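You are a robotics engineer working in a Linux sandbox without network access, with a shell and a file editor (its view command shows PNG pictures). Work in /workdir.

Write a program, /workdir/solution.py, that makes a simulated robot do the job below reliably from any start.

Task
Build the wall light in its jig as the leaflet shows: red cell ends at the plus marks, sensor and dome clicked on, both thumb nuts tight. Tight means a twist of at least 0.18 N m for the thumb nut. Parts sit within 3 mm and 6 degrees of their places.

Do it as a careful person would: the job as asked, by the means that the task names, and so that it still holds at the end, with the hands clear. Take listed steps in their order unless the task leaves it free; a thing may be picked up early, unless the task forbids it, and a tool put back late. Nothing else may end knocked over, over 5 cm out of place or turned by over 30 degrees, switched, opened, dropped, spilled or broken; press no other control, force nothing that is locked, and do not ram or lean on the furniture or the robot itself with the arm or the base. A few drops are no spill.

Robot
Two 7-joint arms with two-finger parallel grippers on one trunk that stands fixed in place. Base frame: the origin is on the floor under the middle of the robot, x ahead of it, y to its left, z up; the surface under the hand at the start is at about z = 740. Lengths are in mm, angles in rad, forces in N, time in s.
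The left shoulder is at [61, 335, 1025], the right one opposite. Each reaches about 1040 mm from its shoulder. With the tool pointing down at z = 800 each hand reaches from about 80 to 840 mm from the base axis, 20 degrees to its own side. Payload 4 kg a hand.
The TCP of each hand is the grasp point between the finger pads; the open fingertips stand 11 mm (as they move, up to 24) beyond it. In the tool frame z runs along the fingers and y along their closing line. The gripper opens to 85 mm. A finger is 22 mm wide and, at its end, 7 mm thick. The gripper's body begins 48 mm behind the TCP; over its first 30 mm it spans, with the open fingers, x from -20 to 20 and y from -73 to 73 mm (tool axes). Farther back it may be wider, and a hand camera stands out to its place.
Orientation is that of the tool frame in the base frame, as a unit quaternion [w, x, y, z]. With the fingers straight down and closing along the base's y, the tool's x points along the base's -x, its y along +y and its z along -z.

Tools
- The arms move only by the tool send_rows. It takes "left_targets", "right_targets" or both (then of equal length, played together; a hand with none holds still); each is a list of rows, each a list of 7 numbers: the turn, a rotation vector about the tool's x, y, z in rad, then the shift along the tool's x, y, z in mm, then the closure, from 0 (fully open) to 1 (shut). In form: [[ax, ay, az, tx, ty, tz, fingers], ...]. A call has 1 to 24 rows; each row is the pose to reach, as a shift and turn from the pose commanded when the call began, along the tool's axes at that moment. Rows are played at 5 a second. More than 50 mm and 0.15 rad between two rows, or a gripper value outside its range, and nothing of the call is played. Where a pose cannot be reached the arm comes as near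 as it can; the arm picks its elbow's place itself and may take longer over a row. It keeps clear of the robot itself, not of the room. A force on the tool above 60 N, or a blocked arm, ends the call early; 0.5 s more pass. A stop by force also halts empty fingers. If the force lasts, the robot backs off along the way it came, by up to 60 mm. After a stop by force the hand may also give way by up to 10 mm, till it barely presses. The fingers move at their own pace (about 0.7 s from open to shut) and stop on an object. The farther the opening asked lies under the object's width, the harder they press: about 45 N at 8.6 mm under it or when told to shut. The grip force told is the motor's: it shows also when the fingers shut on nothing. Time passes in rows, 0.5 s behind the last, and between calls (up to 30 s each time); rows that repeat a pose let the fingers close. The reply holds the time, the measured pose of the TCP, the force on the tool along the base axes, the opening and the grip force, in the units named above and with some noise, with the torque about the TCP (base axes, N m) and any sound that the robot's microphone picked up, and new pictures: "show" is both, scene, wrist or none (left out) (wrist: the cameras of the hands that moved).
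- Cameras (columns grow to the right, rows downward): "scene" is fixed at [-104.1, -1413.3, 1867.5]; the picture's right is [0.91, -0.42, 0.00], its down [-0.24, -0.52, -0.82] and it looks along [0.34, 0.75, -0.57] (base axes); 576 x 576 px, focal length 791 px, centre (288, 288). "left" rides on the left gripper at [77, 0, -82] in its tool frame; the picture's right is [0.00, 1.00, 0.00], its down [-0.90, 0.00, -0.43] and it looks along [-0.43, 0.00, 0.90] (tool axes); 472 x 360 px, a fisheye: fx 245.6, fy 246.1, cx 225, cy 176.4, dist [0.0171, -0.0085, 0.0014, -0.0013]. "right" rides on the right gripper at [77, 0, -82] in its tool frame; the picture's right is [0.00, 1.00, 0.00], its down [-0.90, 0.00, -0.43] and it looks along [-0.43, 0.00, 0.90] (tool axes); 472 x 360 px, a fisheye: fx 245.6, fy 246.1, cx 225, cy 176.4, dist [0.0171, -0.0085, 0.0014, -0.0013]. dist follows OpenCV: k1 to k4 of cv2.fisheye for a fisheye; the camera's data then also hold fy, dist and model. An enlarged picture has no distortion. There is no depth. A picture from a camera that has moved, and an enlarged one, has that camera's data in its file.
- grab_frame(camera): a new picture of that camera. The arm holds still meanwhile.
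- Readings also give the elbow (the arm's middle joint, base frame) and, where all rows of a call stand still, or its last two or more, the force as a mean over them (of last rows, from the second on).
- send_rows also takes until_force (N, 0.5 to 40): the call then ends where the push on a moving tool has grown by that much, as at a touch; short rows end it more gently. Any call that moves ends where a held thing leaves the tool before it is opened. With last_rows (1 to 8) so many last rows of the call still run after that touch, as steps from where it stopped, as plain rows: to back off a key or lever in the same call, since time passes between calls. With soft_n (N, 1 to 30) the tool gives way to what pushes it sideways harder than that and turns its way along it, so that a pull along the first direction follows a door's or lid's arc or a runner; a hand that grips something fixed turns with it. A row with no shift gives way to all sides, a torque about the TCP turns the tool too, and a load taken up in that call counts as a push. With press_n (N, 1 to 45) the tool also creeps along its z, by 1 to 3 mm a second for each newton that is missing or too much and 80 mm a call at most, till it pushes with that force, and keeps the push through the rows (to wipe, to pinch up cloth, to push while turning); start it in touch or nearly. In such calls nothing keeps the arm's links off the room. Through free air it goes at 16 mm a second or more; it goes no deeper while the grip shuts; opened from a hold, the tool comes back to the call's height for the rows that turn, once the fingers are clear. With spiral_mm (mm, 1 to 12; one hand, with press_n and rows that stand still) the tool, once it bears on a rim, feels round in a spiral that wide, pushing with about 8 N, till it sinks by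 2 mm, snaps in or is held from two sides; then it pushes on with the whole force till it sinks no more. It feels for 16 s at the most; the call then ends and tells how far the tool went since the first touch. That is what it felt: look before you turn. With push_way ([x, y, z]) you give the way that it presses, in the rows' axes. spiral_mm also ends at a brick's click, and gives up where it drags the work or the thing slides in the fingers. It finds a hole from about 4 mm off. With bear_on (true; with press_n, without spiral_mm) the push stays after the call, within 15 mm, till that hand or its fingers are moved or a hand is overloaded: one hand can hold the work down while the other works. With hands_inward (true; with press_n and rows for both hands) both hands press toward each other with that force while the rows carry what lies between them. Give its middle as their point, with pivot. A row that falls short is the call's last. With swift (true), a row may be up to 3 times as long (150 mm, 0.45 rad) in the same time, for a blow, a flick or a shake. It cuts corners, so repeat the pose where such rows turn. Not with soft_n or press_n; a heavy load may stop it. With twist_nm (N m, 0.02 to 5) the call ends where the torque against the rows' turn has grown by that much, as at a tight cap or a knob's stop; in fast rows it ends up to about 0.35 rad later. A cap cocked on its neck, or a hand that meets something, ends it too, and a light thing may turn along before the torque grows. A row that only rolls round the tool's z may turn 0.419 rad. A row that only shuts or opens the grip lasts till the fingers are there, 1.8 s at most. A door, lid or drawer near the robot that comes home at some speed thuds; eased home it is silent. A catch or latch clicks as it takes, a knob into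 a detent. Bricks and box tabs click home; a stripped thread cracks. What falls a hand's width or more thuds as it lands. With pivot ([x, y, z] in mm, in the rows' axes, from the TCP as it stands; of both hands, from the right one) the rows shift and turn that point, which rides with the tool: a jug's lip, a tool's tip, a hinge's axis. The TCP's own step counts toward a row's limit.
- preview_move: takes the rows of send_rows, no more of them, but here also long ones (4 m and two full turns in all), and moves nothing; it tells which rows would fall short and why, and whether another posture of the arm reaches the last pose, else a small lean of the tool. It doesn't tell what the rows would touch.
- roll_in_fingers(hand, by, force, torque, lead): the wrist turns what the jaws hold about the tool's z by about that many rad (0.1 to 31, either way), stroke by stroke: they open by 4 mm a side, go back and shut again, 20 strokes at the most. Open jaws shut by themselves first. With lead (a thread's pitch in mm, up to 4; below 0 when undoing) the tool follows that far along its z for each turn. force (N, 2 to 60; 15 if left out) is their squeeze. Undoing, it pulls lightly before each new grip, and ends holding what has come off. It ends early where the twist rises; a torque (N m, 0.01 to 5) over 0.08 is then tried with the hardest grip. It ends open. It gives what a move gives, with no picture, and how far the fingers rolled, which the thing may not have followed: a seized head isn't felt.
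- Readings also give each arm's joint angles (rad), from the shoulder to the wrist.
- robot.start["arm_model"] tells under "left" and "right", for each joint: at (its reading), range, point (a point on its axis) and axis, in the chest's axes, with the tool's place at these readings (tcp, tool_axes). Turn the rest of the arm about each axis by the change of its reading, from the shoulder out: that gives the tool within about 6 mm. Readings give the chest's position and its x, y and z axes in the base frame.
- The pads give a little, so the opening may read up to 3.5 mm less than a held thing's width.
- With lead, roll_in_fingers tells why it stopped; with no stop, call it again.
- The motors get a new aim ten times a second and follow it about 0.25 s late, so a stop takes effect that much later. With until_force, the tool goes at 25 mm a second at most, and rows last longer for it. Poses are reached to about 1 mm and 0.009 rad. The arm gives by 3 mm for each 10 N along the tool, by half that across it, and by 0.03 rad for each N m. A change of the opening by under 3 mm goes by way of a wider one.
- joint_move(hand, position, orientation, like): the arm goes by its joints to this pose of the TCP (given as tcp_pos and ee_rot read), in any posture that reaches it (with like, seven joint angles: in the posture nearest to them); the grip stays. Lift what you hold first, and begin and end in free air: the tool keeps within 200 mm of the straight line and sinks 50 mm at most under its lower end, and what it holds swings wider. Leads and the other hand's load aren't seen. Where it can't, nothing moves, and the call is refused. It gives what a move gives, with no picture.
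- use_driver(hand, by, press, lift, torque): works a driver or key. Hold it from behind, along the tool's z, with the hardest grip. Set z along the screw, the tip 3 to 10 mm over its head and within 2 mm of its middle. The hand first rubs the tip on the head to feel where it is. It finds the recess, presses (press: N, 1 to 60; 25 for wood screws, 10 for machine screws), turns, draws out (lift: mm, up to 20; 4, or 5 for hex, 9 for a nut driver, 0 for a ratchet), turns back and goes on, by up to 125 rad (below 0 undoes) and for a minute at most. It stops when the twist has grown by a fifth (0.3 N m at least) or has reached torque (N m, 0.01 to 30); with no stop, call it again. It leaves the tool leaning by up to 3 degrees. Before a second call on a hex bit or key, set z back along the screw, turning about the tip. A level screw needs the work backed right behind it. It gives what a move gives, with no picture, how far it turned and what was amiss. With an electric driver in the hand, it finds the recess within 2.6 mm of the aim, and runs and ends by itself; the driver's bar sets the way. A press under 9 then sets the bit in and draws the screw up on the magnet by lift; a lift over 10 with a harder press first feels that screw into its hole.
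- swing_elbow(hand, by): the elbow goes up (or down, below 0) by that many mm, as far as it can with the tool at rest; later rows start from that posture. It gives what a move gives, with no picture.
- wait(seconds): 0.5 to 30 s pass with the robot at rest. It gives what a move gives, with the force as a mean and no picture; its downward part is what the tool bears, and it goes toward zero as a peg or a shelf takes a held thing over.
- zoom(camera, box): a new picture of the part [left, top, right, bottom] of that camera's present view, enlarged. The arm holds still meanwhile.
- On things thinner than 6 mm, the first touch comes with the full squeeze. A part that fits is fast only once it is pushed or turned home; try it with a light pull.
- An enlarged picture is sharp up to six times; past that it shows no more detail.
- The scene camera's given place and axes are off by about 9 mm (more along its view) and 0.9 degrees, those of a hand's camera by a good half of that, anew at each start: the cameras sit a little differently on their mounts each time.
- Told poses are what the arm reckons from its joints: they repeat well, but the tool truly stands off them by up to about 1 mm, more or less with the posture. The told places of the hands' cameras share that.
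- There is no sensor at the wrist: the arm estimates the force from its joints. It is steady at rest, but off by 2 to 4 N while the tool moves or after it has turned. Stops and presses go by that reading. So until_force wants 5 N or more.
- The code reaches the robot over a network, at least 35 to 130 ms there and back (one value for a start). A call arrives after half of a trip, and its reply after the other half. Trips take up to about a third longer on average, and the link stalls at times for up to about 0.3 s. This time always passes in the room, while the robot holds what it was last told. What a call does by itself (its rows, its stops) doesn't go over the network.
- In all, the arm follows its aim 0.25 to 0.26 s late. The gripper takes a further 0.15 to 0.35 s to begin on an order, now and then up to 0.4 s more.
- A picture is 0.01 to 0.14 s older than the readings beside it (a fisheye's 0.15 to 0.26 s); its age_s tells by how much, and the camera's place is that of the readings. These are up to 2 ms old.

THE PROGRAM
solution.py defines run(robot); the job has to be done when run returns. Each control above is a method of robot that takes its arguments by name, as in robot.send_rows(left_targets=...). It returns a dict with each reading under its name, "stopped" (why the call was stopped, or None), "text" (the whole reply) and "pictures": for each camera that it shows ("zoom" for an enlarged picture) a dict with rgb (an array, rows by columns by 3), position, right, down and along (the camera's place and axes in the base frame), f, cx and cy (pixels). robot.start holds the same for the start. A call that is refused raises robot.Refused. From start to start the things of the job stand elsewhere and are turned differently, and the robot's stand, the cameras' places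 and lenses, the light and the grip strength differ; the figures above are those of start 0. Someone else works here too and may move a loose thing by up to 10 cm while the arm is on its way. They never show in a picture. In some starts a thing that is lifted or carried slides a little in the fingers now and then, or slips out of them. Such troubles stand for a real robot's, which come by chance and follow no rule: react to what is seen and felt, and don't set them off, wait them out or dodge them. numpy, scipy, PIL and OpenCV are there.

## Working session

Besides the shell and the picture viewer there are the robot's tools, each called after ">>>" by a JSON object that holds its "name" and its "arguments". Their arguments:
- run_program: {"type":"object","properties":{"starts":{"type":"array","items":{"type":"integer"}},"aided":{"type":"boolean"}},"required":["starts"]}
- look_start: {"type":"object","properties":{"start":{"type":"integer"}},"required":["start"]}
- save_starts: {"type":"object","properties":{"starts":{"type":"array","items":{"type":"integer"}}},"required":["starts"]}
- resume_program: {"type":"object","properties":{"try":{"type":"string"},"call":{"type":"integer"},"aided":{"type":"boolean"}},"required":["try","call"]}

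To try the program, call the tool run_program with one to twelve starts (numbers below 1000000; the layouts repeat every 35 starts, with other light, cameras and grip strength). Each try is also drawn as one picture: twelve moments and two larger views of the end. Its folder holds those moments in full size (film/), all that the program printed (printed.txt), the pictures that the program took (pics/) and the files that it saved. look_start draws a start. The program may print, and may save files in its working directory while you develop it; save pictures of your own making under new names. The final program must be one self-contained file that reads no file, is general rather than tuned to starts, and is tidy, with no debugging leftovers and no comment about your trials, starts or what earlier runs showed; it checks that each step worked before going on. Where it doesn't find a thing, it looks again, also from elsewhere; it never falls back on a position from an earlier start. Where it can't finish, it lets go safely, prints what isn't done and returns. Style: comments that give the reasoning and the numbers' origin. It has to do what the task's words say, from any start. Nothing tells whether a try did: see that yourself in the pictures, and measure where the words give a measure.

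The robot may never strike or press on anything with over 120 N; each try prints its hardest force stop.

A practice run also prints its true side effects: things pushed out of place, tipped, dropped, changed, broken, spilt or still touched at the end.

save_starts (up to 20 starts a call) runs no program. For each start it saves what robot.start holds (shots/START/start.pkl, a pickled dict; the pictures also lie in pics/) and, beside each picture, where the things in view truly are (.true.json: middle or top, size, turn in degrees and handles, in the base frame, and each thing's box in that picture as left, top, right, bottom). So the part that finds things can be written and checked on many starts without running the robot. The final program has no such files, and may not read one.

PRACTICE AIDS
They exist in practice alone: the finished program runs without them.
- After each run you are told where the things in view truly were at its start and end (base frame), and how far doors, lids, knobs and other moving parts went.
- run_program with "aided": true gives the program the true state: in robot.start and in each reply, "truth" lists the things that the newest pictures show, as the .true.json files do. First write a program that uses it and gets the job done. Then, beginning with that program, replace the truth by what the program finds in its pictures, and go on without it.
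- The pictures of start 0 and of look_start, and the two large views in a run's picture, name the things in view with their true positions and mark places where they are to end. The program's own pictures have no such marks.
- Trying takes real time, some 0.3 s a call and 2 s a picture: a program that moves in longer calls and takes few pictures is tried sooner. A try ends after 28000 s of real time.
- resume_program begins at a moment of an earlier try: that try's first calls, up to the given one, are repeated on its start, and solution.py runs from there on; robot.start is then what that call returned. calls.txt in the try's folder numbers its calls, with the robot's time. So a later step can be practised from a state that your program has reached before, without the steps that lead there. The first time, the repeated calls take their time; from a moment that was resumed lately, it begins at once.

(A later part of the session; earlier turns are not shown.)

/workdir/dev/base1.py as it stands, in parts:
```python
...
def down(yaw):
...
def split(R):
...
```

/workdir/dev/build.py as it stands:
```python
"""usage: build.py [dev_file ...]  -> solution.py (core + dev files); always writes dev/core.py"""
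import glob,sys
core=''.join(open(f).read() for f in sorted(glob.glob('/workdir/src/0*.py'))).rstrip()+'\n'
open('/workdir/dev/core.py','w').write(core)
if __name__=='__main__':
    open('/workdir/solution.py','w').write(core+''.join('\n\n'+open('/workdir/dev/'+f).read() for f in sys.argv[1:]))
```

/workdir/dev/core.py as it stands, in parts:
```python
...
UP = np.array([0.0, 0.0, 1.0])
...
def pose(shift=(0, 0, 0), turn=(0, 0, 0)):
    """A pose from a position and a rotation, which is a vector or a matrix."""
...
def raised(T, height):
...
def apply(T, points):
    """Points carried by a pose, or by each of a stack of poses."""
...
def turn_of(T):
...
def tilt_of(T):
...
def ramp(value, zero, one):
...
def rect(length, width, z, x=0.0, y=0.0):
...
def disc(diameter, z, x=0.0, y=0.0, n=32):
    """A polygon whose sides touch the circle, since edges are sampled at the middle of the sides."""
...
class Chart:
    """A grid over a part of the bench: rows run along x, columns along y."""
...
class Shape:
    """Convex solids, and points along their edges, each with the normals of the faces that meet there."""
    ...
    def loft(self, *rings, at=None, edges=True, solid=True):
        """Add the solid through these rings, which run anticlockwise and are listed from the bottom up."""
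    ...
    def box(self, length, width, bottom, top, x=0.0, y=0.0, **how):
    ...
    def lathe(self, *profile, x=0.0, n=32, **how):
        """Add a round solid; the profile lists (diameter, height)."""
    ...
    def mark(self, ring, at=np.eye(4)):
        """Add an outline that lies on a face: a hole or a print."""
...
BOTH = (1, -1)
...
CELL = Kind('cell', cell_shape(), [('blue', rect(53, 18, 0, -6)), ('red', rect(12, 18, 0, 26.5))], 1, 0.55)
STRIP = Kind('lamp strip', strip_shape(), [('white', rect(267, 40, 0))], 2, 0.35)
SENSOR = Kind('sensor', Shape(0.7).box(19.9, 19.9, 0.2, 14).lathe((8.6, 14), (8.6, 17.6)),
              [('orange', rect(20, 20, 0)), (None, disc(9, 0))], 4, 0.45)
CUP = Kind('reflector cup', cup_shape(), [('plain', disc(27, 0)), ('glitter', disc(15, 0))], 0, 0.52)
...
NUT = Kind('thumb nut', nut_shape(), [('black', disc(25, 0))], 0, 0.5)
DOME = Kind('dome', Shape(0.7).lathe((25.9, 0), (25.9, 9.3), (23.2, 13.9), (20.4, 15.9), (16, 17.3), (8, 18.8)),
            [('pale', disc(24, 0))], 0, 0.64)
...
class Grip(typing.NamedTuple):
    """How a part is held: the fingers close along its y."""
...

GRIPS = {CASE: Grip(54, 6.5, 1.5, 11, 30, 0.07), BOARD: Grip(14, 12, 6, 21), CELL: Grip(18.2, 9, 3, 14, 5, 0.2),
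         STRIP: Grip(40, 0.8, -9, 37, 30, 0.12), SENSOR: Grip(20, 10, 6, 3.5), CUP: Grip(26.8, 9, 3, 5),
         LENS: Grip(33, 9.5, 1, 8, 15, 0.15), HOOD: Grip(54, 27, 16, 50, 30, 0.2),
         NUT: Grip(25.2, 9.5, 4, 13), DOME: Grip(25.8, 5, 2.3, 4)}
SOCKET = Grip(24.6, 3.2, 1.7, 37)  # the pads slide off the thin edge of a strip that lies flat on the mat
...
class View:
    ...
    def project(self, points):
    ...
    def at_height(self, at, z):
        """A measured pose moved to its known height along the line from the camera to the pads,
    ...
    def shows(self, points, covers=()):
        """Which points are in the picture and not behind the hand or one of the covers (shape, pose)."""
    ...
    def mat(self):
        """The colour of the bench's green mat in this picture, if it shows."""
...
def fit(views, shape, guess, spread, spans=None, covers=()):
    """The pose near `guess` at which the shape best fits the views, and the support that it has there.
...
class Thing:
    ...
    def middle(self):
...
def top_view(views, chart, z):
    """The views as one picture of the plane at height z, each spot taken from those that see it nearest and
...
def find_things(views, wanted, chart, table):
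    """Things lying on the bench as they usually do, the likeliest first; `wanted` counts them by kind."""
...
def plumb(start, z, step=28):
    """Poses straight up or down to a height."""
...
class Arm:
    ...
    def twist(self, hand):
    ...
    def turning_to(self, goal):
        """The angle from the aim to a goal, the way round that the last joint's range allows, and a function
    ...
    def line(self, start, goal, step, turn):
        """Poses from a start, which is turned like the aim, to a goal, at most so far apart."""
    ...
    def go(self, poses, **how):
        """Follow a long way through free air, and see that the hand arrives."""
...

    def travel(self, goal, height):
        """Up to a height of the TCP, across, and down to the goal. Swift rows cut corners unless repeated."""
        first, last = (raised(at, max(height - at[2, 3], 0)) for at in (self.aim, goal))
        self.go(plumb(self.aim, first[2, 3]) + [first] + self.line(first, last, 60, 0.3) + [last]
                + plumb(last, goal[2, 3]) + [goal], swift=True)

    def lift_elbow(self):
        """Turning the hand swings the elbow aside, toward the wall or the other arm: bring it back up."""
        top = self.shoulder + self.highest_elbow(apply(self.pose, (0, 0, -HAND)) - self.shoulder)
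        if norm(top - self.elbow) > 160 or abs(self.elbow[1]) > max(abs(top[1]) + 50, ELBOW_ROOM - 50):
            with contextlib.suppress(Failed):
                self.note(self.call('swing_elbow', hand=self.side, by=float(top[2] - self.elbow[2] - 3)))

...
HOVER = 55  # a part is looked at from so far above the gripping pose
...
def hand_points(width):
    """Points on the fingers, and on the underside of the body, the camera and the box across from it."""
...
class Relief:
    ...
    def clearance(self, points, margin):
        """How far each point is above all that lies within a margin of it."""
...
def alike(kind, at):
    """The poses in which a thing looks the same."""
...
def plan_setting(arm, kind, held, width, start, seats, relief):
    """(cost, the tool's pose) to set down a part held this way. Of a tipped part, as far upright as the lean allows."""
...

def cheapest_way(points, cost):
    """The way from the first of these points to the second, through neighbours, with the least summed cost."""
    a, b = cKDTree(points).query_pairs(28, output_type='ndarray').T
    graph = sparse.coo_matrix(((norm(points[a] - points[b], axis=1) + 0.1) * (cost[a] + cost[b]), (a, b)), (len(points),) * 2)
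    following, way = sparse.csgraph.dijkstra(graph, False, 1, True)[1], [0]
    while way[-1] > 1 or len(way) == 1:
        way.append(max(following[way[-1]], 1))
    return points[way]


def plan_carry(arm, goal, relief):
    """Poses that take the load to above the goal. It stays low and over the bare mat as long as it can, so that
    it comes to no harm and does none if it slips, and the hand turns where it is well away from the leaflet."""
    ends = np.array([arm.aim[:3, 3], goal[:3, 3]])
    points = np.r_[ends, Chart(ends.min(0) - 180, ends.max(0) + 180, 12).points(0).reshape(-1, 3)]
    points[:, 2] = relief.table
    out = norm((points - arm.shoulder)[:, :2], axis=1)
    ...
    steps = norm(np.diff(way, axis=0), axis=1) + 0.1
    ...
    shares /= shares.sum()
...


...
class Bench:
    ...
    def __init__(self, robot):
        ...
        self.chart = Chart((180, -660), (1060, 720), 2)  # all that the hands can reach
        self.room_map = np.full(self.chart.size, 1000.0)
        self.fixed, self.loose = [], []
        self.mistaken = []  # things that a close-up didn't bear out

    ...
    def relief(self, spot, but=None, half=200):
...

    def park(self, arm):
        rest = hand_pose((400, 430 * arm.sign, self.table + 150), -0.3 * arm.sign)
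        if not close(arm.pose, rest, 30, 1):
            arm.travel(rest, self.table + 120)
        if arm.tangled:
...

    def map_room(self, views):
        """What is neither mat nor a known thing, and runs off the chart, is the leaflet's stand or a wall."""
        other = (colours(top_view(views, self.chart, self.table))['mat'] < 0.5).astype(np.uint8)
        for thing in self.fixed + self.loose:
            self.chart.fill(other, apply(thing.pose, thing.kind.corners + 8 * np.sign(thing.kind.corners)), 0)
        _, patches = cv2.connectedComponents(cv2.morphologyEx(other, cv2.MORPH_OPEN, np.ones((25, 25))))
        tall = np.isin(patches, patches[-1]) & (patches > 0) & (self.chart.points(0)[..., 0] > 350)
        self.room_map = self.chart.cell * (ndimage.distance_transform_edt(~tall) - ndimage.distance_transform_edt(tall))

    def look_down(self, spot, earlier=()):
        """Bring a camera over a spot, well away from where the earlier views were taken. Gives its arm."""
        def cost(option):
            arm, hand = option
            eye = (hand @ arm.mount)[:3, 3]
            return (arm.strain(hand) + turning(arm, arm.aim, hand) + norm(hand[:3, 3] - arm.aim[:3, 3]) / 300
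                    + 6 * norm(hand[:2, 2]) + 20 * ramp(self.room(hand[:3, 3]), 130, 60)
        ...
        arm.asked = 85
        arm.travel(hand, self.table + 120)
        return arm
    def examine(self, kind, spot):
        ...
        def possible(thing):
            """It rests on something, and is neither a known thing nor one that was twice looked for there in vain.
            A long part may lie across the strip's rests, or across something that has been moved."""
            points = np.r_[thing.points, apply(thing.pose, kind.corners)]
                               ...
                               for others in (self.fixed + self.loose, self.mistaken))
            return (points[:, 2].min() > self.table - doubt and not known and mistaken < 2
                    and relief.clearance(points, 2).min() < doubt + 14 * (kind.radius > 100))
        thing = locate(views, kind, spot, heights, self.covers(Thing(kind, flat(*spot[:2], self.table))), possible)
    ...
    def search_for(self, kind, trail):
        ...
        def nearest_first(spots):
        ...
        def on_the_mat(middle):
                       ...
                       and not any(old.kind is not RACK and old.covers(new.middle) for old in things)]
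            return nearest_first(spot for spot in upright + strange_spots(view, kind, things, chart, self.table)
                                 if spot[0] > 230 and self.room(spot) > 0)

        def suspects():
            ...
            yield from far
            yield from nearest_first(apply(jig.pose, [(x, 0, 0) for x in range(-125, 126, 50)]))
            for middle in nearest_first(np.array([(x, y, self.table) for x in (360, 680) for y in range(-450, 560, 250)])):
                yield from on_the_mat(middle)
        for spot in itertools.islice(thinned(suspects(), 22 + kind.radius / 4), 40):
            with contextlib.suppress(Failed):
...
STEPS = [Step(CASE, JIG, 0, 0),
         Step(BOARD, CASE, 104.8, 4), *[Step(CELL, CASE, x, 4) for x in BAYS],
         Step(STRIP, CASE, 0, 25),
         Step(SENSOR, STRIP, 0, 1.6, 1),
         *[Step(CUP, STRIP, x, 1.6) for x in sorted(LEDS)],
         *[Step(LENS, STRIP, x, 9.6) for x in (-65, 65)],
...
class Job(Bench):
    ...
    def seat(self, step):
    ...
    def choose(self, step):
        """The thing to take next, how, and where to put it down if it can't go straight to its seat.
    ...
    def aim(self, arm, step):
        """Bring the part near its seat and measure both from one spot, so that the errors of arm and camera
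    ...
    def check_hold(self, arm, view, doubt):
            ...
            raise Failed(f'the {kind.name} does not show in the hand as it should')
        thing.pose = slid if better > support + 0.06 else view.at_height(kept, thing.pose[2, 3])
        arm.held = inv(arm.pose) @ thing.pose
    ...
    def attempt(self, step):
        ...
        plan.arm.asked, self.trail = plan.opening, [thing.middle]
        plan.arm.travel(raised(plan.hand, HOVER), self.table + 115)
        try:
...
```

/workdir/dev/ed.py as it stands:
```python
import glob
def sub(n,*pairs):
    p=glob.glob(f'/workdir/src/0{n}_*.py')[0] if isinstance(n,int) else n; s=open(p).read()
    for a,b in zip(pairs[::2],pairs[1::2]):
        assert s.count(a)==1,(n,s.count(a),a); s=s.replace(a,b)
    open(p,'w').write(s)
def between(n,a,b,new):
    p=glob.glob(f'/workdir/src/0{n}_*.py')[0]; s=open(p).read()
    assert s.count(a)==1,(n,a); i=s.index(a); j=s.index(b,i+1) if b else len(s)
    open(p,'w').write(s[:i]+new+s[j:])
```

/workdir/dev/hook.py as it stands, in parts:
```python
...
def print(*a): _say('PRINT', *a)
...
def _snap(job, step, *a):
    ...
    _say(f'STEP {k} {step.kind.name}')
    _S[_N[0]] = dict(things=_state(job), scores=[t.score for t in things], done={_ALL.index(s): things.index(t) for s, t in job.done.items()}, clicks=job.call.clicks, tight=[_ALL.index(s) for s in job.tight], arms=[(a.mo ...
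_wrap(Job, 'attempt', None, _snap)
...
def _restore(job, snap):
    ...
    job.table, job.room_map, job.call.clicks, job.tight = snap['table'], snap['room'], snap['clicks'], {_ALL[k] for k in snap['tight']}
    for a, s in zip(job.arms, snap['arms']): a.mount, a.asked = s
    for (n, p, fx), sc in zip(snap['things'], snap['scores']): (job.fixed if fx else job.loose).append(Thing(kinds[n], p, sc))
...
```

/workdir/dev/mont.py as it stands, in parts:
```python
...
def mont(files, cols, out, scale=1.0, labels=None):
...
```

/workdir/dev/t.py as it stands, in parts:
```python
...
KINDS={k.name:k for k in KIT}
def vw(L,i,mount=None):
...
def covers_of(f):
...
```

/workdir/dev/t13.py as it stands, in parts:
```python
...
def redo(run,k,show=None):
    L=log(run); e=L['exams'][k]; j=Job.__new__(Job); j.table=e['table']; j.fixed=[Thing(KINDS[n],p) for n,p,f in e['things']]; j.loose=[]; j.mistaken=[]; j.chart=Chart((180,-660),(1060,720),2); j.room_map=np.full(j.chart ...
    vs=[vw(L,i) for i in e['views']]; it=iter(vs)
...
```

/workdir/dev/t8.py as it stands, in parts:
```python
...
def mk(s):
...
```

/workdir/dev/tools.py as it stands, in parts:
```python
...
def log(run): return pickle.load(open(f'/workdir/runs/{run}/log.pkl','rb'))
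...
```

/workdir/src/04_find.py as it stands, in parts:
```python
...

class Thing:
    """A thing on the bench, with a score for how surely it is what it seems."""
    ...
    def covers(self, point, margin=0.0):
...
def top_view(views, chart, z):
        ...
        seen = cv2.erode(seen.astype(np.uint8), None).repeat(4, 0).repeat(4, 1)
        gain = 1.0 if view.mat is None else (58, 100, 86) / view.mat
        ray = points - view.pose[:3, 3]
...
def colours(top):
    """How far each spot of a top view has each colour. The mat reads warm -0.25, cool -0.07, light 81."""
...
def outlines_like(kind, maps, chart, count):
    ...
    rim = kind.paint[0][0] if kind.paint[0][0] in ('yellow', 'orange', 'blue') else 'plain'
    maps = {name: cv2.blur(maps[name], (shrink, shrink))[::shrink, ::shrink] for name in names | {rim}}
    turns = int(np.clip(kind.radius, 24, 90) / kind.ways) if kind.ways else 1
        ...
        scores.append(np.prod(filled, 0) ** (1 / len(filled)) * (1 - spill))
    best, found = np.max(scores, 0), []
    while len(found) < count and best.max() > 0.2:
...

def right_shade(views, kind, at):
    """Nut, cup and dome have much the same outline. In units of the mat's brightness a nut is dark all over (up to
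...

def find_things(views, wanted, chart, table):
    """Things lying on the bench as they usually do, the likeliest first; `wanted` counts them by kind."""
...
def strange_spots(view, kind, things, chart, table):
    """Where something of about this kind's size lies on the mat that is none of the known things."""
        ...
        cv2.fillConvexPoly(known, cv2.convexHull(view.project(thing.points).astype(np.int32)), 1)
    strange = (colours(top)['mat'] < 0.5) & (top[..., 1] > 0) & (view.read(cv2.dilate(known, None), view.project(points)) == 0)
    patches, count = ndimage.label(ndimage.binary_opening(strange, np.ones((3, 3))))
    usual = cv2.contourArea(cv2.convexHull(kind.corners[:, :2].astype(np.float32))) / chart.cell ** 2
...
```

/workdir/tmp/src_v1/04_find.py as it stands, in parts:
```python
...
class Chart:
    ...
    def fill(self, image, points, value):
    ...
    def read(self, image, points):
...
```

View /workdir/tmp/m.png

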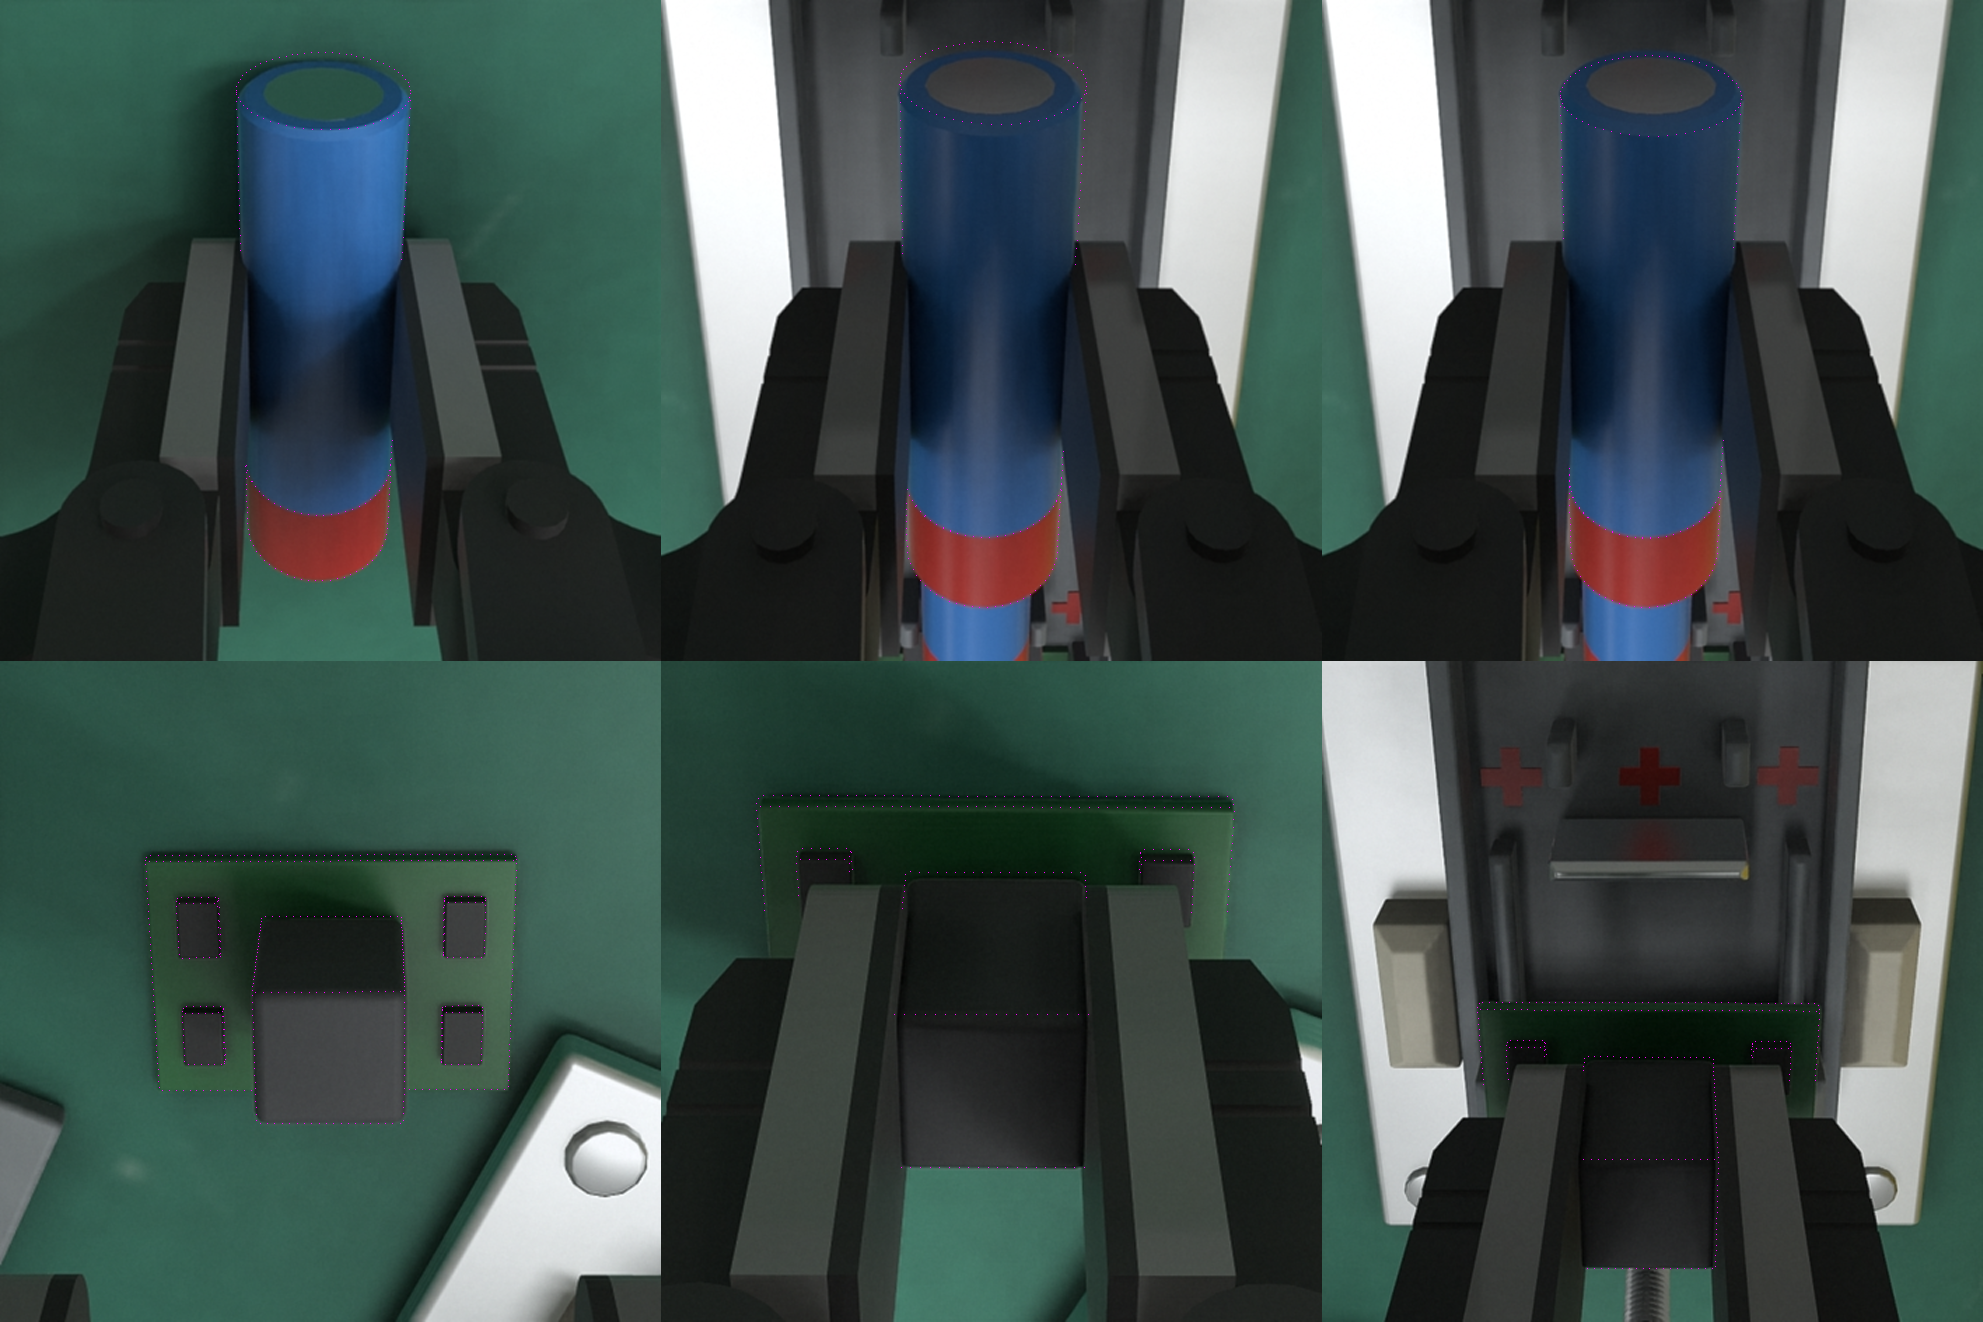

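```bash
cd /workdir/dev; cat > dim3.py <<'E'
from t import *
import glob, random
lying = pose((0, 0, 9), (0, np.pi / 2, 0)); back=pose((0, 0, 9), (0, -np.pi / 2, 0))
M={'cell':([16.3,32.3,31.3,12.5,32.4,18.35,20.35,31.6,16.7,32.4,6.4,33.2],lambda p:Shape().lathe((p[0],-p[1]),(p[5],-p[2]),(p[5],p[6]),at=lying).lathe((p[5]+.05,p[6]),(p[5]+.05,p[7]),(p[8],p[9]),at=lying).mark(disc(p[10],p[11],n=16),lying).mark(disc(p[3],p[4]),back)),
'driver board':([25.5,35.9,0.1,1.6,13.7,13.5,17.8,5.9,4,3],lambda p:functools.reduce(lambda s,ab:s.box(p[7],p[8],p[3],p[9],6*ab[0],13*ab[1]),itertools.product(BOTH,BOTH),Shape(0.7).box(p[0],p[1],p[2],p[3]).loft(rect(p[4],p[4],p[3]),rect(p[5],p[5],p[6])))),
'sensor':([19.9,19.9,0.2,14,8.6,8.6,17.6],lambda p:Shape(0.7).loft(rect(p[0],p[0],p[2]),rect(p[1],p[1],p[3])).lathe((p[4],p[3]),(p[5],p[6]))),
'dome':([25.9,0,25.9,9.3,23.2,20.4,16,8,18.8],lambda p:Shape(0.7).lathe((p[0],p[1]),(p[2],p[3]),(p[4],13.9),(p[5],15.9),(p[6],17.3),(p[7],p[8]))),
'reflector cup':([26.7,0,26.9,16.1,24.3],lambda p:Shape().lathe((p[0],p[1]),(p[2],p[3])).mark(disc(p[4],p[3]))),
'lens':([91.9,32.75,8.6,10.4],lambda p:Shape().box(*p))}
D={k:[] for k in sys.argv[1:]}
for run in ('025_start1','025_start5','025_start18','025_start23','024_start0','024_start26','025_start2'):
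    L=log(run)
    for f in L['fits']:
        if f['kind'] in D and f['match']>0.35 and tuple(f['spread'][:2]) in ((9,9),(2,0.5),(1,0.5)) and tilt_of(f['at'])<0.05:
            V=vw(L,f['view']); D[f['kind']].append((V,V.at_height(f['at'],f['guess'][2,3]),covers_of(f),f['spread'][0]))
for k,d in D.items():
    random.seed(0); random.shuffle(d); d=d[:24]; p,make=M[k]; p=np.array(p,float); K=KINDS[k]
    def ev(p):
        sh=make(p); return np.mean([fit([V],sh,at,(1,1,0.15,0.002*(K is not CELL),0.002,0.02*bool(K.ways)))[1] for V,at,c,_ in d])
    best=ev(p); print(k,len(d),'start',round(best,3),flush=True)
    for step in (0.4,0.2,0.2,0.1):
        for i in range(len(p)):
            for s in (1,-1):
                moved=False
                while True:
                    q=p.copy(); q[i]+=s*step; e=ev(q)
                    if e>best+0.001: p,best,moved=q,e,True
                    else: break
                if moved: break
    print(k,round(best,3),p.round(2).tolist(),flush=True)
    for name,sh in (('old',K.shape),('new',make(p))):
        o=[]
        for V,at,c,s in d:
            if s==1:
                a,m=fit([V],sh,at,(1,.5,1,.005,.005,.03*bool(K.ways))); b,n=fit([V],sh,at,(5,1,5,0.05*(K is not CELL),.2,.03*bool(K.ways)),(10,1,7,0,8/(K.radius+15),0)); e=inv(at)@b
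                o.append([*e[:3,3],*turn_of(e)*100,n-m])
        print(name,len(o),np.mean(o,0).round(2),np.std(o,0).round(2))
E
(timeout 550 python dim3.py cell sensor "reflector cup" > ../tmp/a.txt 2>&1 &  timeout 550 python dim3.py "driver board" dome lens > ../tmp/b.txt 2>&1; wait); cat ../tmp/a.txt ../tmp/b.txt
```

```text
cell 24 start 0.554
cell 0.631 [15.1, 33.1, 32.0, 12.5, 32.4, 18.35, 20.35, 31.6, 16.6, 32.2, 6.4, 33.2]
old 10 [ 1.17 -0.01 -1.21  0.    0.11  0.2   0.07] [1.57 0.04 1.18 0.   0.87 0.24 0.08]
new 10 [ 1.24 -0.02 -1.01  0.    0.05  0.24  0.08] [1.19 0.04 1.03 0.   0.77 0.25 0.08]
sensor 21 start 0.628
sensor 0.661 [20.0, 19.9, 0.2, 14.0, 8.8, 9.0, 17.4]
old 7 [-0.11  0.05 -0.27 -0.6  -1.33  0.24  0.04] [0.3  0.13 0.51 0.62 2.13 0.23 0.04]
new 7 [-0.3   0.04 -0.44  0.18 -0.58 -0.12  0.02] [0.38 0.11 0.51 0.43 0.7  0.18 0.03]
reflector cup 24 start 0.685
reflector cup 0.685 [26.7, 0.0, 26.9, 16.1, 24.3]
old 5 [-0.24  0.01 -0.26  0.11  0.24 -0.    0.  ] [0.17 0.04 0.2  0.3  0.12 0.   0.01]
new 5 [-0.24  0.01 -0.26  0.11  0.24 -0.    0.  ] [0.17 0.04 0.2  0.3  0.12 0.   0.01]
driver board 24 start 0.499
driver board 0.532 [25.6, 35.7, -0.3, 1.5, 12.9, 13.7, 17.8, 5.9, 4.1, 2.8]
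old 6 [-0.8   0.12 -0.57  0.58  2.03 -0.39  0.05] [ 0.76  0.08  0.97  1.09 11.15  0.59  0.02]
new 6 [-0.66  0.06 -1.55 -0.95 -8.36  0.41  0.08] [0.28 0.16 0.36 0.74 1.34 0.4  0.03]
dome 24 start 0.599
dome 0.623 [25.9, 0.2, 25.9, 8.9, 23.0, 20.8, 16.0, 8.0, 18.8]
old 11 [ 0.13  0.01  0.14  0.29 -0.28 -0.    0.04] [0.4  0.11 0.56 2.06 4.22 0.   0.03]
new 11 [ 0.38  0.05  0.21  0.26 -2.24 -0.    0.02] [0.5  0.12 0.6  1.45 2.92 0.   0.02]
lens 24 start 0.791
lens 0.792 [91.9, 32.75, 9.0, 10.4]
old 6 [ 0.02 -0.1   0.07 -1.15  0.15 -0.01  0.02] [0.12 0.11 0.42 1.4  0.64 0.07 0.02]
new 6 [ 0.24 -0.09  0.13 -1.1   0.43 -0.04  0.02] [0.44 0.11 0.48 1.37 0.49 0.05 0.03]
```

```bash
cd /workdir/dev; sed -i 's/\[16.3,32.3,31.3,12.5,32.4,/[16.7,31.6,30.8,12.5,31.9,/; s/\[25.5,35.9,0.1,1.6,13.7,13.5,17.8,5.9,4,3\]/[25.9,35.9,0.1,1.6,13.7,13.7,17.4,5.9,4,3]/' dim3.py; (timeout 550 python dim3.py cell > ../tmp/a.txt 2>&1 &  timeout 550 python dim3.py "driver board" > ../tmp/b.txt 2>&1; wait); cat ../tmp/a.txt ../tmp/b.txt; cat > t23.py <<'E'
from t import *
chart=Chart((180,-660),(1060,720),2)
ims=[]
for s in (2,9):
    views,T=pickle.load(open(f'/workdir/tmp/sv_{s}.pkl','rb'))
    top=top_view(views,chart,750 if s==2 else 740); im=top[:,:,::-1].clip(0,255).astype(np.uint8)
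    print(s,[(t.middle.round(),round(t.score,2)) for t in find_things(views,{SENSOR:1},chart,740)])
    room=next(iter(log(f'025_start{s}')['snaps'].values()))['room']; im[abs(room)<2.5]=(255,0,255)
    ims.append(im[::-1,::-1].copy())
mont(ims,2,'/workdir/tmp/m.png',1.3)
E
python t23.py
```

```text
cell 24 start 0.587
cell 0.63 [15.9, 31.6, 30.8, 12.5, 31.5, 18.35, 20.35, 31.6, 16.5, 32.4, 6.4, 33.2]
old 10 [ 1.17 -0.01 -1.21  0.    0.11  0.2   0.07] [1.57 0.04 1.18 0.   0.87 0.24 0.08]
new 10 [ 0.35 -0.02 -0.22  0.    0.08  0.15  0.03] [1.14 0.05 1.09 0.   1.31 0.18 0.04]
driver board 24 start 0.483
driver board 0.536 [25.7, 35.7, -0.5, 1.2, 12.9, 13.9, 17.4, 5.9, 4.1, 2.5]
old 6 [-0.8   0.12 -0.57  0.58  2.03 -0.39  0.05] [ 0.76  0.08  0.97  1.09 11.15  0.59  0.02]
new 6 [-0.64  0.02 -1.31 -0.51 -9.47  0.15  0.07] [0.26 0.15 0.44 0.77 1.05 0.41 0.03]
2 [(array([ 173., -436.,  749.]), np.float64(2.17)), (array([663., 426., 749.]), np.float64(2.07))]
9 [(array([577., 338., 749.]), np.float64(2.17)), (array([ 185., -452.,  749.]), np.float64(1.28)), (array([ 178., -615.,  749.]), np.float64(1.08))]
```

View /workdir/tmp/m.png

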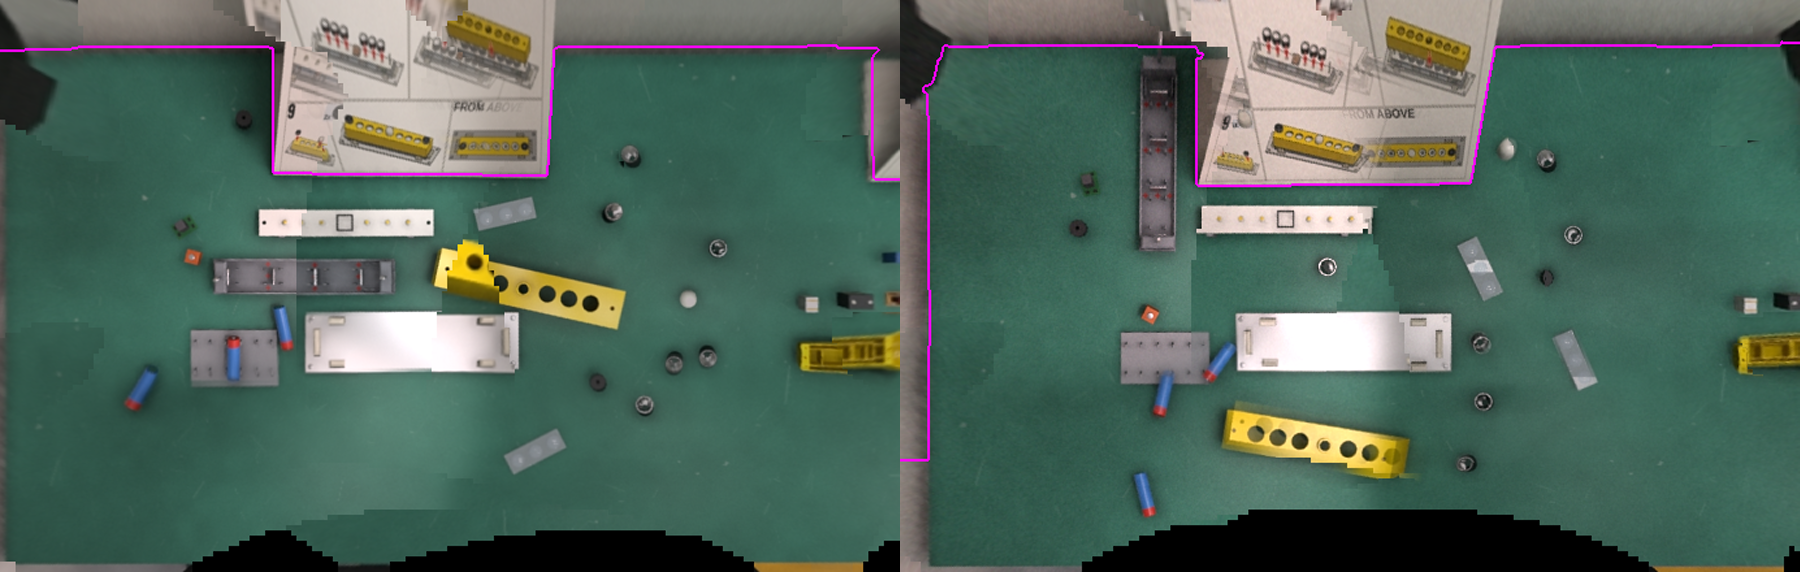

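```bash
cd /workdir/dev; cp -r ../src ../src_v2_025; python - <<'E'
from ed import *
sub(2,'''    lying = pose((0, 0, 9), (0, np.pi / 2, 0))
    return (Shape().lathe((16.3, -32.4), (18.35, -31.9), (18.35, 20.35), at=lying)
            .lathe((18.4, 20.35), (18.4, 31.6), (16.7, 32.4), at=lying).mark(disc(6.4, 33.2, n=16), lying))''',
'''    plus, minus = (pose((0, 0, 9), (0, side * np.pi / 2, 0)) for side in BOTH)
    return (Shape().lathe((15.9, -31.6), (18.35, -30.8), (18.35, 20.35), at=plus).mark(disc(12.5, 31.7), minus)
            .lathe((18.4, 20.35), (18.4, 31.6), (16.5, 32.4), at=plus).mark(disc(6.4, 33.2, n=16), plus))''',
'.lathe((8.6, 14), (8.6, 17.6))','.lathe((8.9, 14), (8.9, 17.4))',
'(25.9, 0), (25.9, 9.3), (23.2, 13.9), (20.4, 15.9)','(25.9, 0.2), (25.9, 8.9), (23.1, 13.9), (20.7, 15.9)',
'CELL: Grip(18.2, 9, 3, 14, 5, 0.2)','CELL: Grip(18.2, 9, 1.5, 14, 5, 0.2)','DOME: Grip(25.8, 5, 2.3, 4)','DOME: Grip(25.8, 5, 1.5, 4)')
between(5,'''    def travel(self, goal, height):''','''    def lift_elbow''','')
between(6,'def plan_carry(',None,'''def plan_way(arm, goal, z, extent, room, step, turn, toll=lambda spots: 0):
    """Poses at height z, at most `step` and `turn` apart, that lead to above the goal. All that moves (`extent`,
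    in the tool frame) keeps off the leaflet and the walls, also as it turns; `toll` is a cost for passing over a spot."""
    angle, turned = arm.turning_to(goal)
    ends = np.array([arm.aim[:3, 3], goal[:3, 3]]) * (1, 1, 0)
    spots = np.r_[ends, Chart(ends.min(0) - 200, ends.max(0) + 200, 14).points(0).reshape(-1, 3)]
    out = norm((spots - arm.shoulder)[:, :2], axis=1)
    fare = 1 + toll(spots) + 20 * (out > max(*out[:2], 640)) + 20 * (spots[:, 0] < 330)
    layers = int(angle / 0.2) + 1  # the turn is a third axis of the grid
    shares = np.arange(layers + 1) / layers
    free = np.array([room(spots[:, None] + apply(turned((0, 0, z), share), extent)).min(1) for share in shares])
    points = (spots + 14 * layers * shares[:, None, None] * UP).reshape(-1, 3)
    cost = (fare + 3 * ramp(free, 50, 20) + 100 * ramp(free, 20, -60)).ravel()
    way = cheapest_way(points, cost, 0, layers * len(spots) + 1) / (1, 1, 14 * layers)
    moves = abs(np.diff(way, axis=0))
    rows = np.r_[0, np.cumsum(np.maximum(norm(moves[:, :2], axis=1) / step, angle * moves[:, 2] / turn) + 1e-3)]
    samples = [np.interp(np.linspace(0, rows[-1], int(rows[-1]) + 2), rows, values) for values in way.T]
    return np.array([turned((x, y, z), share) for x, y, share in zip(*samples)])


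def hull_points(points):
    """Some points that stand for all these, seen from along z: the outermost one in each square of 25 mm."""
    points = points[np.argsort(-norm(points[:, :2], axis=1))]
    return points[np.unique(points[:, :2] // 25, axis=0, return_index=True)[1]]


def plan_travel(arm, goal, height, room):
    """Swift poses for an empty hand: up to a height, across, and down. Swift rows cut corners unless repeated."""
    first, last = (raised(at, max(height - at[2, 3], 0)) for at in (arm.aim, goal))
    extent, across = hull_points(hand_points(85)[1]), arm.line(first, last, 60, 0.3)
    free = room(apply(np.array([first] + across), extent)).min(1)
    if free.min() < min(free[0], free[-1], 20) - 5:
        across = list(plan_way(arm, last, last[2, 3] / 2 + first[2, 3] / 2, extent, room, 45, 0.3))
    return plumb(arm.aim, first[2, 3]) + [first] + across + [last] + plumb(last, goal[2, 3]) + [goal]


def plan_carry(arm, goal, relief):
    """Poses that take the load to above the goal. It stays low, and a small one over the bare mat as long
    as it can, so that it comes to no harm and does none if it slips."""
    kind = arm.load.kind
    extent = np.concatenate([apply(arm.held, np.r_[kind.corners, kind.shape.edges[::4, 0]]), *hand_points(round(arm.width))])
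    hands = plan_way(arm, goal, relief.table + 45, hull_points(extent), relief.room, 26, 0.14,
                     lambda spots: 5 * (kind.radius < 100) * ramp(relief.clearance(spots + relief.table * UP, 25), 0, -40))
    swept = apply(hands, extent)
    # 23 mm clears every small part, even one that has been moved since it was seen.
    rises = np.maximum(9 - relief.clearance(swept, 14), relief.table + 23 - swept[..., 2]).max(1)
    rises = ndimage.grey_dilation(rises, structure=[-90, -60, -30, 0, 0, 0, -30, -60, -90], mode='nearest')
    return plumb(arm.aim, hands[0, 2, 3] + rises[0]) + [raised(hand, rise) for hand, rise in zip(hands, rises)]


''')
between(6,'def cheapest_way(','def plan_way(','''def cheapest_way(points, cost, start, end):
    """The way from one of these points to another, through neighbours, with the least summed cost."""
    a, b = cKDTree(points).query_pairs(32, output_type='ndarray').T
    graph = sparse.coo_matrix(((norm(points[a] - points[b], axis=1) + 0.1) * (cost[a] + cost[b]), (a, b)), (len(points),) * 2)
    following, way = sparse.csgraph.dijkstra(graph, False, end, True)[1], [start]
    while way[-1] != end:
        way.append(following[way[-1]])
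    return points[way]


''')
sub(7,'''    def park(self, arm):''','''    def travel(self, arm, goal):
        arm.go(plan_travel(arm, goal, self.table + 118, self.room), swift=True)  # the fingertips pass 25 mm over the studs

    def park(self, arm):''','arm.travel(rest, self.table + 120)','self.travel(arm, rest)','arm.travel(hand, self.table + 120)','self.travel(arm, hand)',
'''        self.room_map = np.full(self.chart.size, 1000.0)
''','''        self.room_map, self.foreign = np.full(self.chart.size, 1000.0), np.zeros(self.chart.size, bool)
''')
between(7,'    def map_room(','    def look_down(','''    def map_room(self, views):
        """What is neither mat nor a known thing is not for this job: a neighbour's kit lies at one end of the bench.
        If it is large and runs off the back of the chart, it is a leaflet's stand or a wall."""
        other = (colours(top_view(views, self.chart, self.table))['mat'] < 0.5).astype(np.uint8)
        ours = np.zeros_like(other)
        for thing in self.fixed + self.loose:
            self.chart.fill(ours, apply(thing.pose, thing.kind.corners + 8 * np.sign(thing.kind.corners)), thing.score > 1.4)
        patches = cv2.connectedComponents(cv2.morphologyEx(other & ~ours, cv2.MORPH_OPEN, np.ones((25, 25))))[1]
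        beyond = self.chart.points(0)[..., 0] > 350  # nearer than this the views have gaps
        tall = np.isin(patches, patches[-1]) & (patches > 0) & beyond
        self.room_map = self.chart.cell * (ndimage.distance_transform_edt(~tall) - ndimage.distance_transform_edt(tall))
        other[ndimage.distance_transform_edt(1 - ours) * self.chart.cell < 40] = 0  # tall things smear in a top view
        self.foreign = (cv2.dilate(cv2.erode(other, None), None, iterations=6) > 0) & beyond

''')
sub(7,'''            return (points[:, 2].min() > self.table - doubt and not known and mistaken < 2
''','''            foreign = self.chart.read(self.foreign, thing.middle) and (tilt_of(thing.pose) > 0.2 or thing.score < 1.9)
            return (points[:, 2].min() > self.table - doubt and not known and not foreign and mistaken < 2
''','''is neither a known thing nor one that was twice looked for there in vain.
            A long''','''is not a known thing, someone else's, or one twice looked for there in vain.
            A long''','''            return nearest_first(spot for spot in upright + strange_spots(view, kind, things, chart, self.table)
                                 if spot[0] > 230 and self.room(spot) > 0)''','''            strange = [spot for spot in strange_spots(view, kind, things, chart, self.table) if not self.chart.read(self.foreign, spot)]
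            return nearest_first(spot for spot in upright + strange if spot[1] > self.chart.low[1] and self.room(spot) > 0)''',
'''            yield from nearest_first(apply(jig.pose, [(x, 0, 0) for x in range(-125, 126, 50)]))
            for middle in nearest_first(np.array([(x, y, self.table) for x in (360, 680) for y in range(-450, 560, 250)])):
                yield from on_the_mat(middle)
''','''            lamp = nearest_first(apply(jig.pose, [(x, 0, 0) for x in range(-125, 126, 50)]))
            yield from lamp if any(jig.covers(spot, 40) for spot in trail[:-1]) else ()
            for middle in nearest_first(np.array([(x, y, self.table) for x in (360, 680) for y in range(-450, 560, 250)])):
                yield from on_the_mat(middle)
            yield from lamp
''')
sub(8,'plan.arm.travel(raised(plan.hand, HOVER), self.table + 115)','self.travel(plan.arm, raised(plan.hand, HOVER))','better > support + 0.06','better > support + 0.1','right_shade','right_colour')
between(4,'def right_shade(','def find_things(','''def right_colour(views, kind, at):
    """Whether a thing has its kind's colour where it seems to lie. Nut, cup and dome have much the same outline;
    in units of the mat's brightness a nut is dark all over (up to 0.8), the dome is light all over (from 1.6),
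    and a cup's mirror is both (under 1.1 and over 1.25). From the side they are darker."""
    inside = apply(at, np.concatenate([disc(d, kind.height - (9 if kind is CELL else 2), n=2 * d) for d in (8, 11, 14, 16)]))
    for view in views:
        if view.mat is None or not view.shows(inside).all():
            continue
        rgb = view.read(view.rgb, view.project(inside)[None])
        dark, light = np.percentile(rgb.sum(2) / view.mat.sum(), (10, 90))
        seen = NUT if light < 1.03 else DOME if dark > 1.35 else CUP
        if kind in (NUT, CUP, DOME) and seen is not kind and (tilt_of(at) < 0.35 or (kind, seen) not in ((CUP, NUT), (DOME, CUP))):
            return False
        if kind in (SENSOR, CELL) and colours(rgb * (MAT / view.mat))[kind.paint[0][0]].mean() < 0.15:
            return False
    return True


def bench_outline(mat):
    """The hull of the mat in a top view; beyond the bench's edge lie things of all colours."""
    inside = np.zeros(mat.shape, np.uint8)
    spots = cv2.findNonZero(cv2.morphologyEx((mat > 0.5).astype(np.uint8), cv2.MORPH_OPEN, np.ones((9, 9))))
    return inside if spots is None else cv2.fillConvexPoly(inside, cv2.convexHull(spots), 1)


''')
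s=open('/workdir/src/04_find.py').read().replace('right_shade','right_colour'); open('/workdir/src/04_find.py','w').write(s)
sub(4,'(58, 100, 86) / view.mat','MAT / view.mat','''class Thing:''','''MAT = np.float32([58, 100, 86])  # the green of the bench's mat in average light


class Thing:''','''    best, found = np.max(scores, 0), []''','''    best, found = np.max(scores, 0) * bench, []''','''    maps = {name: cv2.blur(''','''    bench = bench_outline(maps['mat'])[::shrink, ::shrink]
    maps = {name: cv2.blur(''','''    strange = (colours(top)['mat'] < 0.5) & (top[..., 1] > 0) & (view.read(cv2.dilate(known, None), view.project(points)) == 0)
''','''    mat, unknown = colours(top)['mat'], view.read(cv2.dilate(known, None), view.project(points)) == 0
    strange = (mat < 0.5) & (top[..., 1] > 0) & unknown & (bench_outline(mat) > 0)
''')
sub('hook.py',"room=job.room_map)","room=job.room_map, foreign=job.foreign)","    for a, s in zip(job.arms, snap['arms'])","    job.foreign = snap.get('foreign', job.foreign)\n    for a, s in zip(job.arms, snap['arms'])")
sub('t13.py',"j.mistaken=[];","j.mistaken=[]; j.foreign=np.zeros((2000,2000),bool);")
E
cat t8.py
```

```text
from t import *
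NAMES={'back case':CASE,'light hood':HOOD,'lamp strip':STRIP,'lithium cell':CELL,'driver board':BOARD,'reflector cup':CUP,'triple lens':LENS,'sensor block':SENSOR,'sensor dome':DOME,'thumb nut':NUT}
class Rb: pass
def mk(s):
    r=Rb(); r.start=pickle.load(open(f'../shots/{s}/start.pkl','rb')); j=Job(r)
    j.loose=[Thing(NAMES[t['name']],flat(*t['centre'][:2],740+RESTS_AT.get(NAMES[t['name']],0),np.radians(t['yaw']))) for t in truth(s) if t['name'] in NAMES]
    st=[t for t in j.loose if t.kind is STRIP][0]
    J=flat(*(st.pose[:2,3]-[183,100]),746,-np.pi/2); jx,jy=J[:2,3]; P=j.chart.points(0)
    j.fixed=[Thing(JIG,J)]
    j.room_map=np.minimum(np.maximum(jx+235-P[...,0],abs(P[...,1]-jy)-212),np.minimum(jx+458-P[...,0],jy+630-P[...,1]))
    return j
if __name__=='__main__':
  for s in range(int(sys.argv[1]),35,2):
    j=mk(s); out=[]
    for step in STEPS:
        th,p,spots=j.choose(step)
        if not th:
            c=[t for t in j.loose if t.kind is step.kind]
            if not c: continue
            th=c[0]; out.append(f'{th.kind.name} NONE {th.middle.round()} {np.degrees(yaw_of(th.pose)):.0f}')
        else:
            l=np.degrees(lean_and_yaw(inv(p.hold.held))[0])
            if p.hold.grip is not GRIPS[th.kind] or p.cost>9 or spots or abs(p.hand[2,1])>.01: out.append(f'{th.kind.name.split()[-1]} {p.arm.side[0]} c{p.cost:.0f} r{np.degrees(p.hand[2,1]):.0f} p{np.degrees(p.hand[2,0]):.0f}'+(' STOP' if spots else '')+(f' w{p.hold.grip.width:.0f}' if p.hold.grip is not GRIPS[th.kind] else '')+(f' {th.middle.round()}' if p.cost>14 else ''))
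        th.pose=j.seat(step); j.loose.remove(th); j.fixed.append(th)
    print(s,j.fixed[0].pose[:2,3].astype(int),' | '.join(out),flush=True)
```

```bash
cd /workdir/dev; python - <<'E'
from ed import *
sub(4,'''        if kind in (SENSOR, CELL) and colours(rgb * (MAT / view.mat))[kind.paint[0][0]].mean() < 0.15:
''','''        shares = colours(rgb * (MAT / view.mat))
        if kind in (SENSOR, CELL) and sum(shares[name].mean() for name, _ in kind.paint if name) < 0.15:
''')
E
cat > t27.py <<'E'
from t8 import *
for s in range(int(sys.argv[1]),35,2):
    j=mk(s); out=[]; t0=time.time(); n=0
    for step in STEPS:
        th,p,spots=j.choose(step)
        if not th: continue
        if th.middle[0]>j.fixed[0].middle[0]+150 or th.kind.radius>100:
            a=p.arm; a.aim=a.pose=p.hand; a.joints=a.joints.copy(); a.joints[6]=-a.sign*a.twist(p.hand); a.load=th; a.held=p.hold.held; a.width=p.hold.grip.width
            seats=spots or alike(step.kind,j.seat(step)); _,hand=plan_setting(a,th.kind,a.held,a.width,a.pose,seats,j.relief(seats[0][:3,3],th))
            t1=time.time(); P=np.array(plan_carry(a,raised(hand,40),j.relief(p.hand[:3,3]/2+hand[:3,3]/2,th,700))); n=max(n,time.time()-t1)
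            ext=np.concatenate([apply(a.held,th.kind.shape.edges[::4,0]),*hand_points(round(a.width))]); fr=j.room(apply(P,ext)).min(1)
            if fr.min()<15 or len(P)>40: out.append(f'{th.kind.name.split()[-1]} {j.room(apply(p.hand,ext)).min():.0f}>{fr.min():.0f} n{len(P)}')
            a.load=None
        th.pose=j.seat(step); j.loose.remove(th); j.fixed.append(th)
    if out or n>2.5: print(s,f'{n:.1f}s',' | '.join(out),flush=True)
E
(timeout 560 python t27.py 0 > ../tmp/a.txt 2>&1 & sleep 2; timeout 560 python t27.py 1 > ../tmp/b.txt 2>&1; wait); cat ../tmp/a.txt ../tmp/b.txt
```

```text
20 0.4s lens 10>10 n27
26 0.4s cup 13>13 n27
32 0.3s sensor 4>4 n21
1 0.5s cup 13>13 n22 | lens 4>4 n35
7 0.4s lens 3>8 n25
17 0.3s lens -1>9 n30
19 0.5s lens 5>8 n24
21 0.4s board 11>11 n23 | lens 1>6 n31
23 0.3s lens 6>6 n27
27 0.3s cup 7>7 n19
31 0.3s sensor -4>0 n21
```

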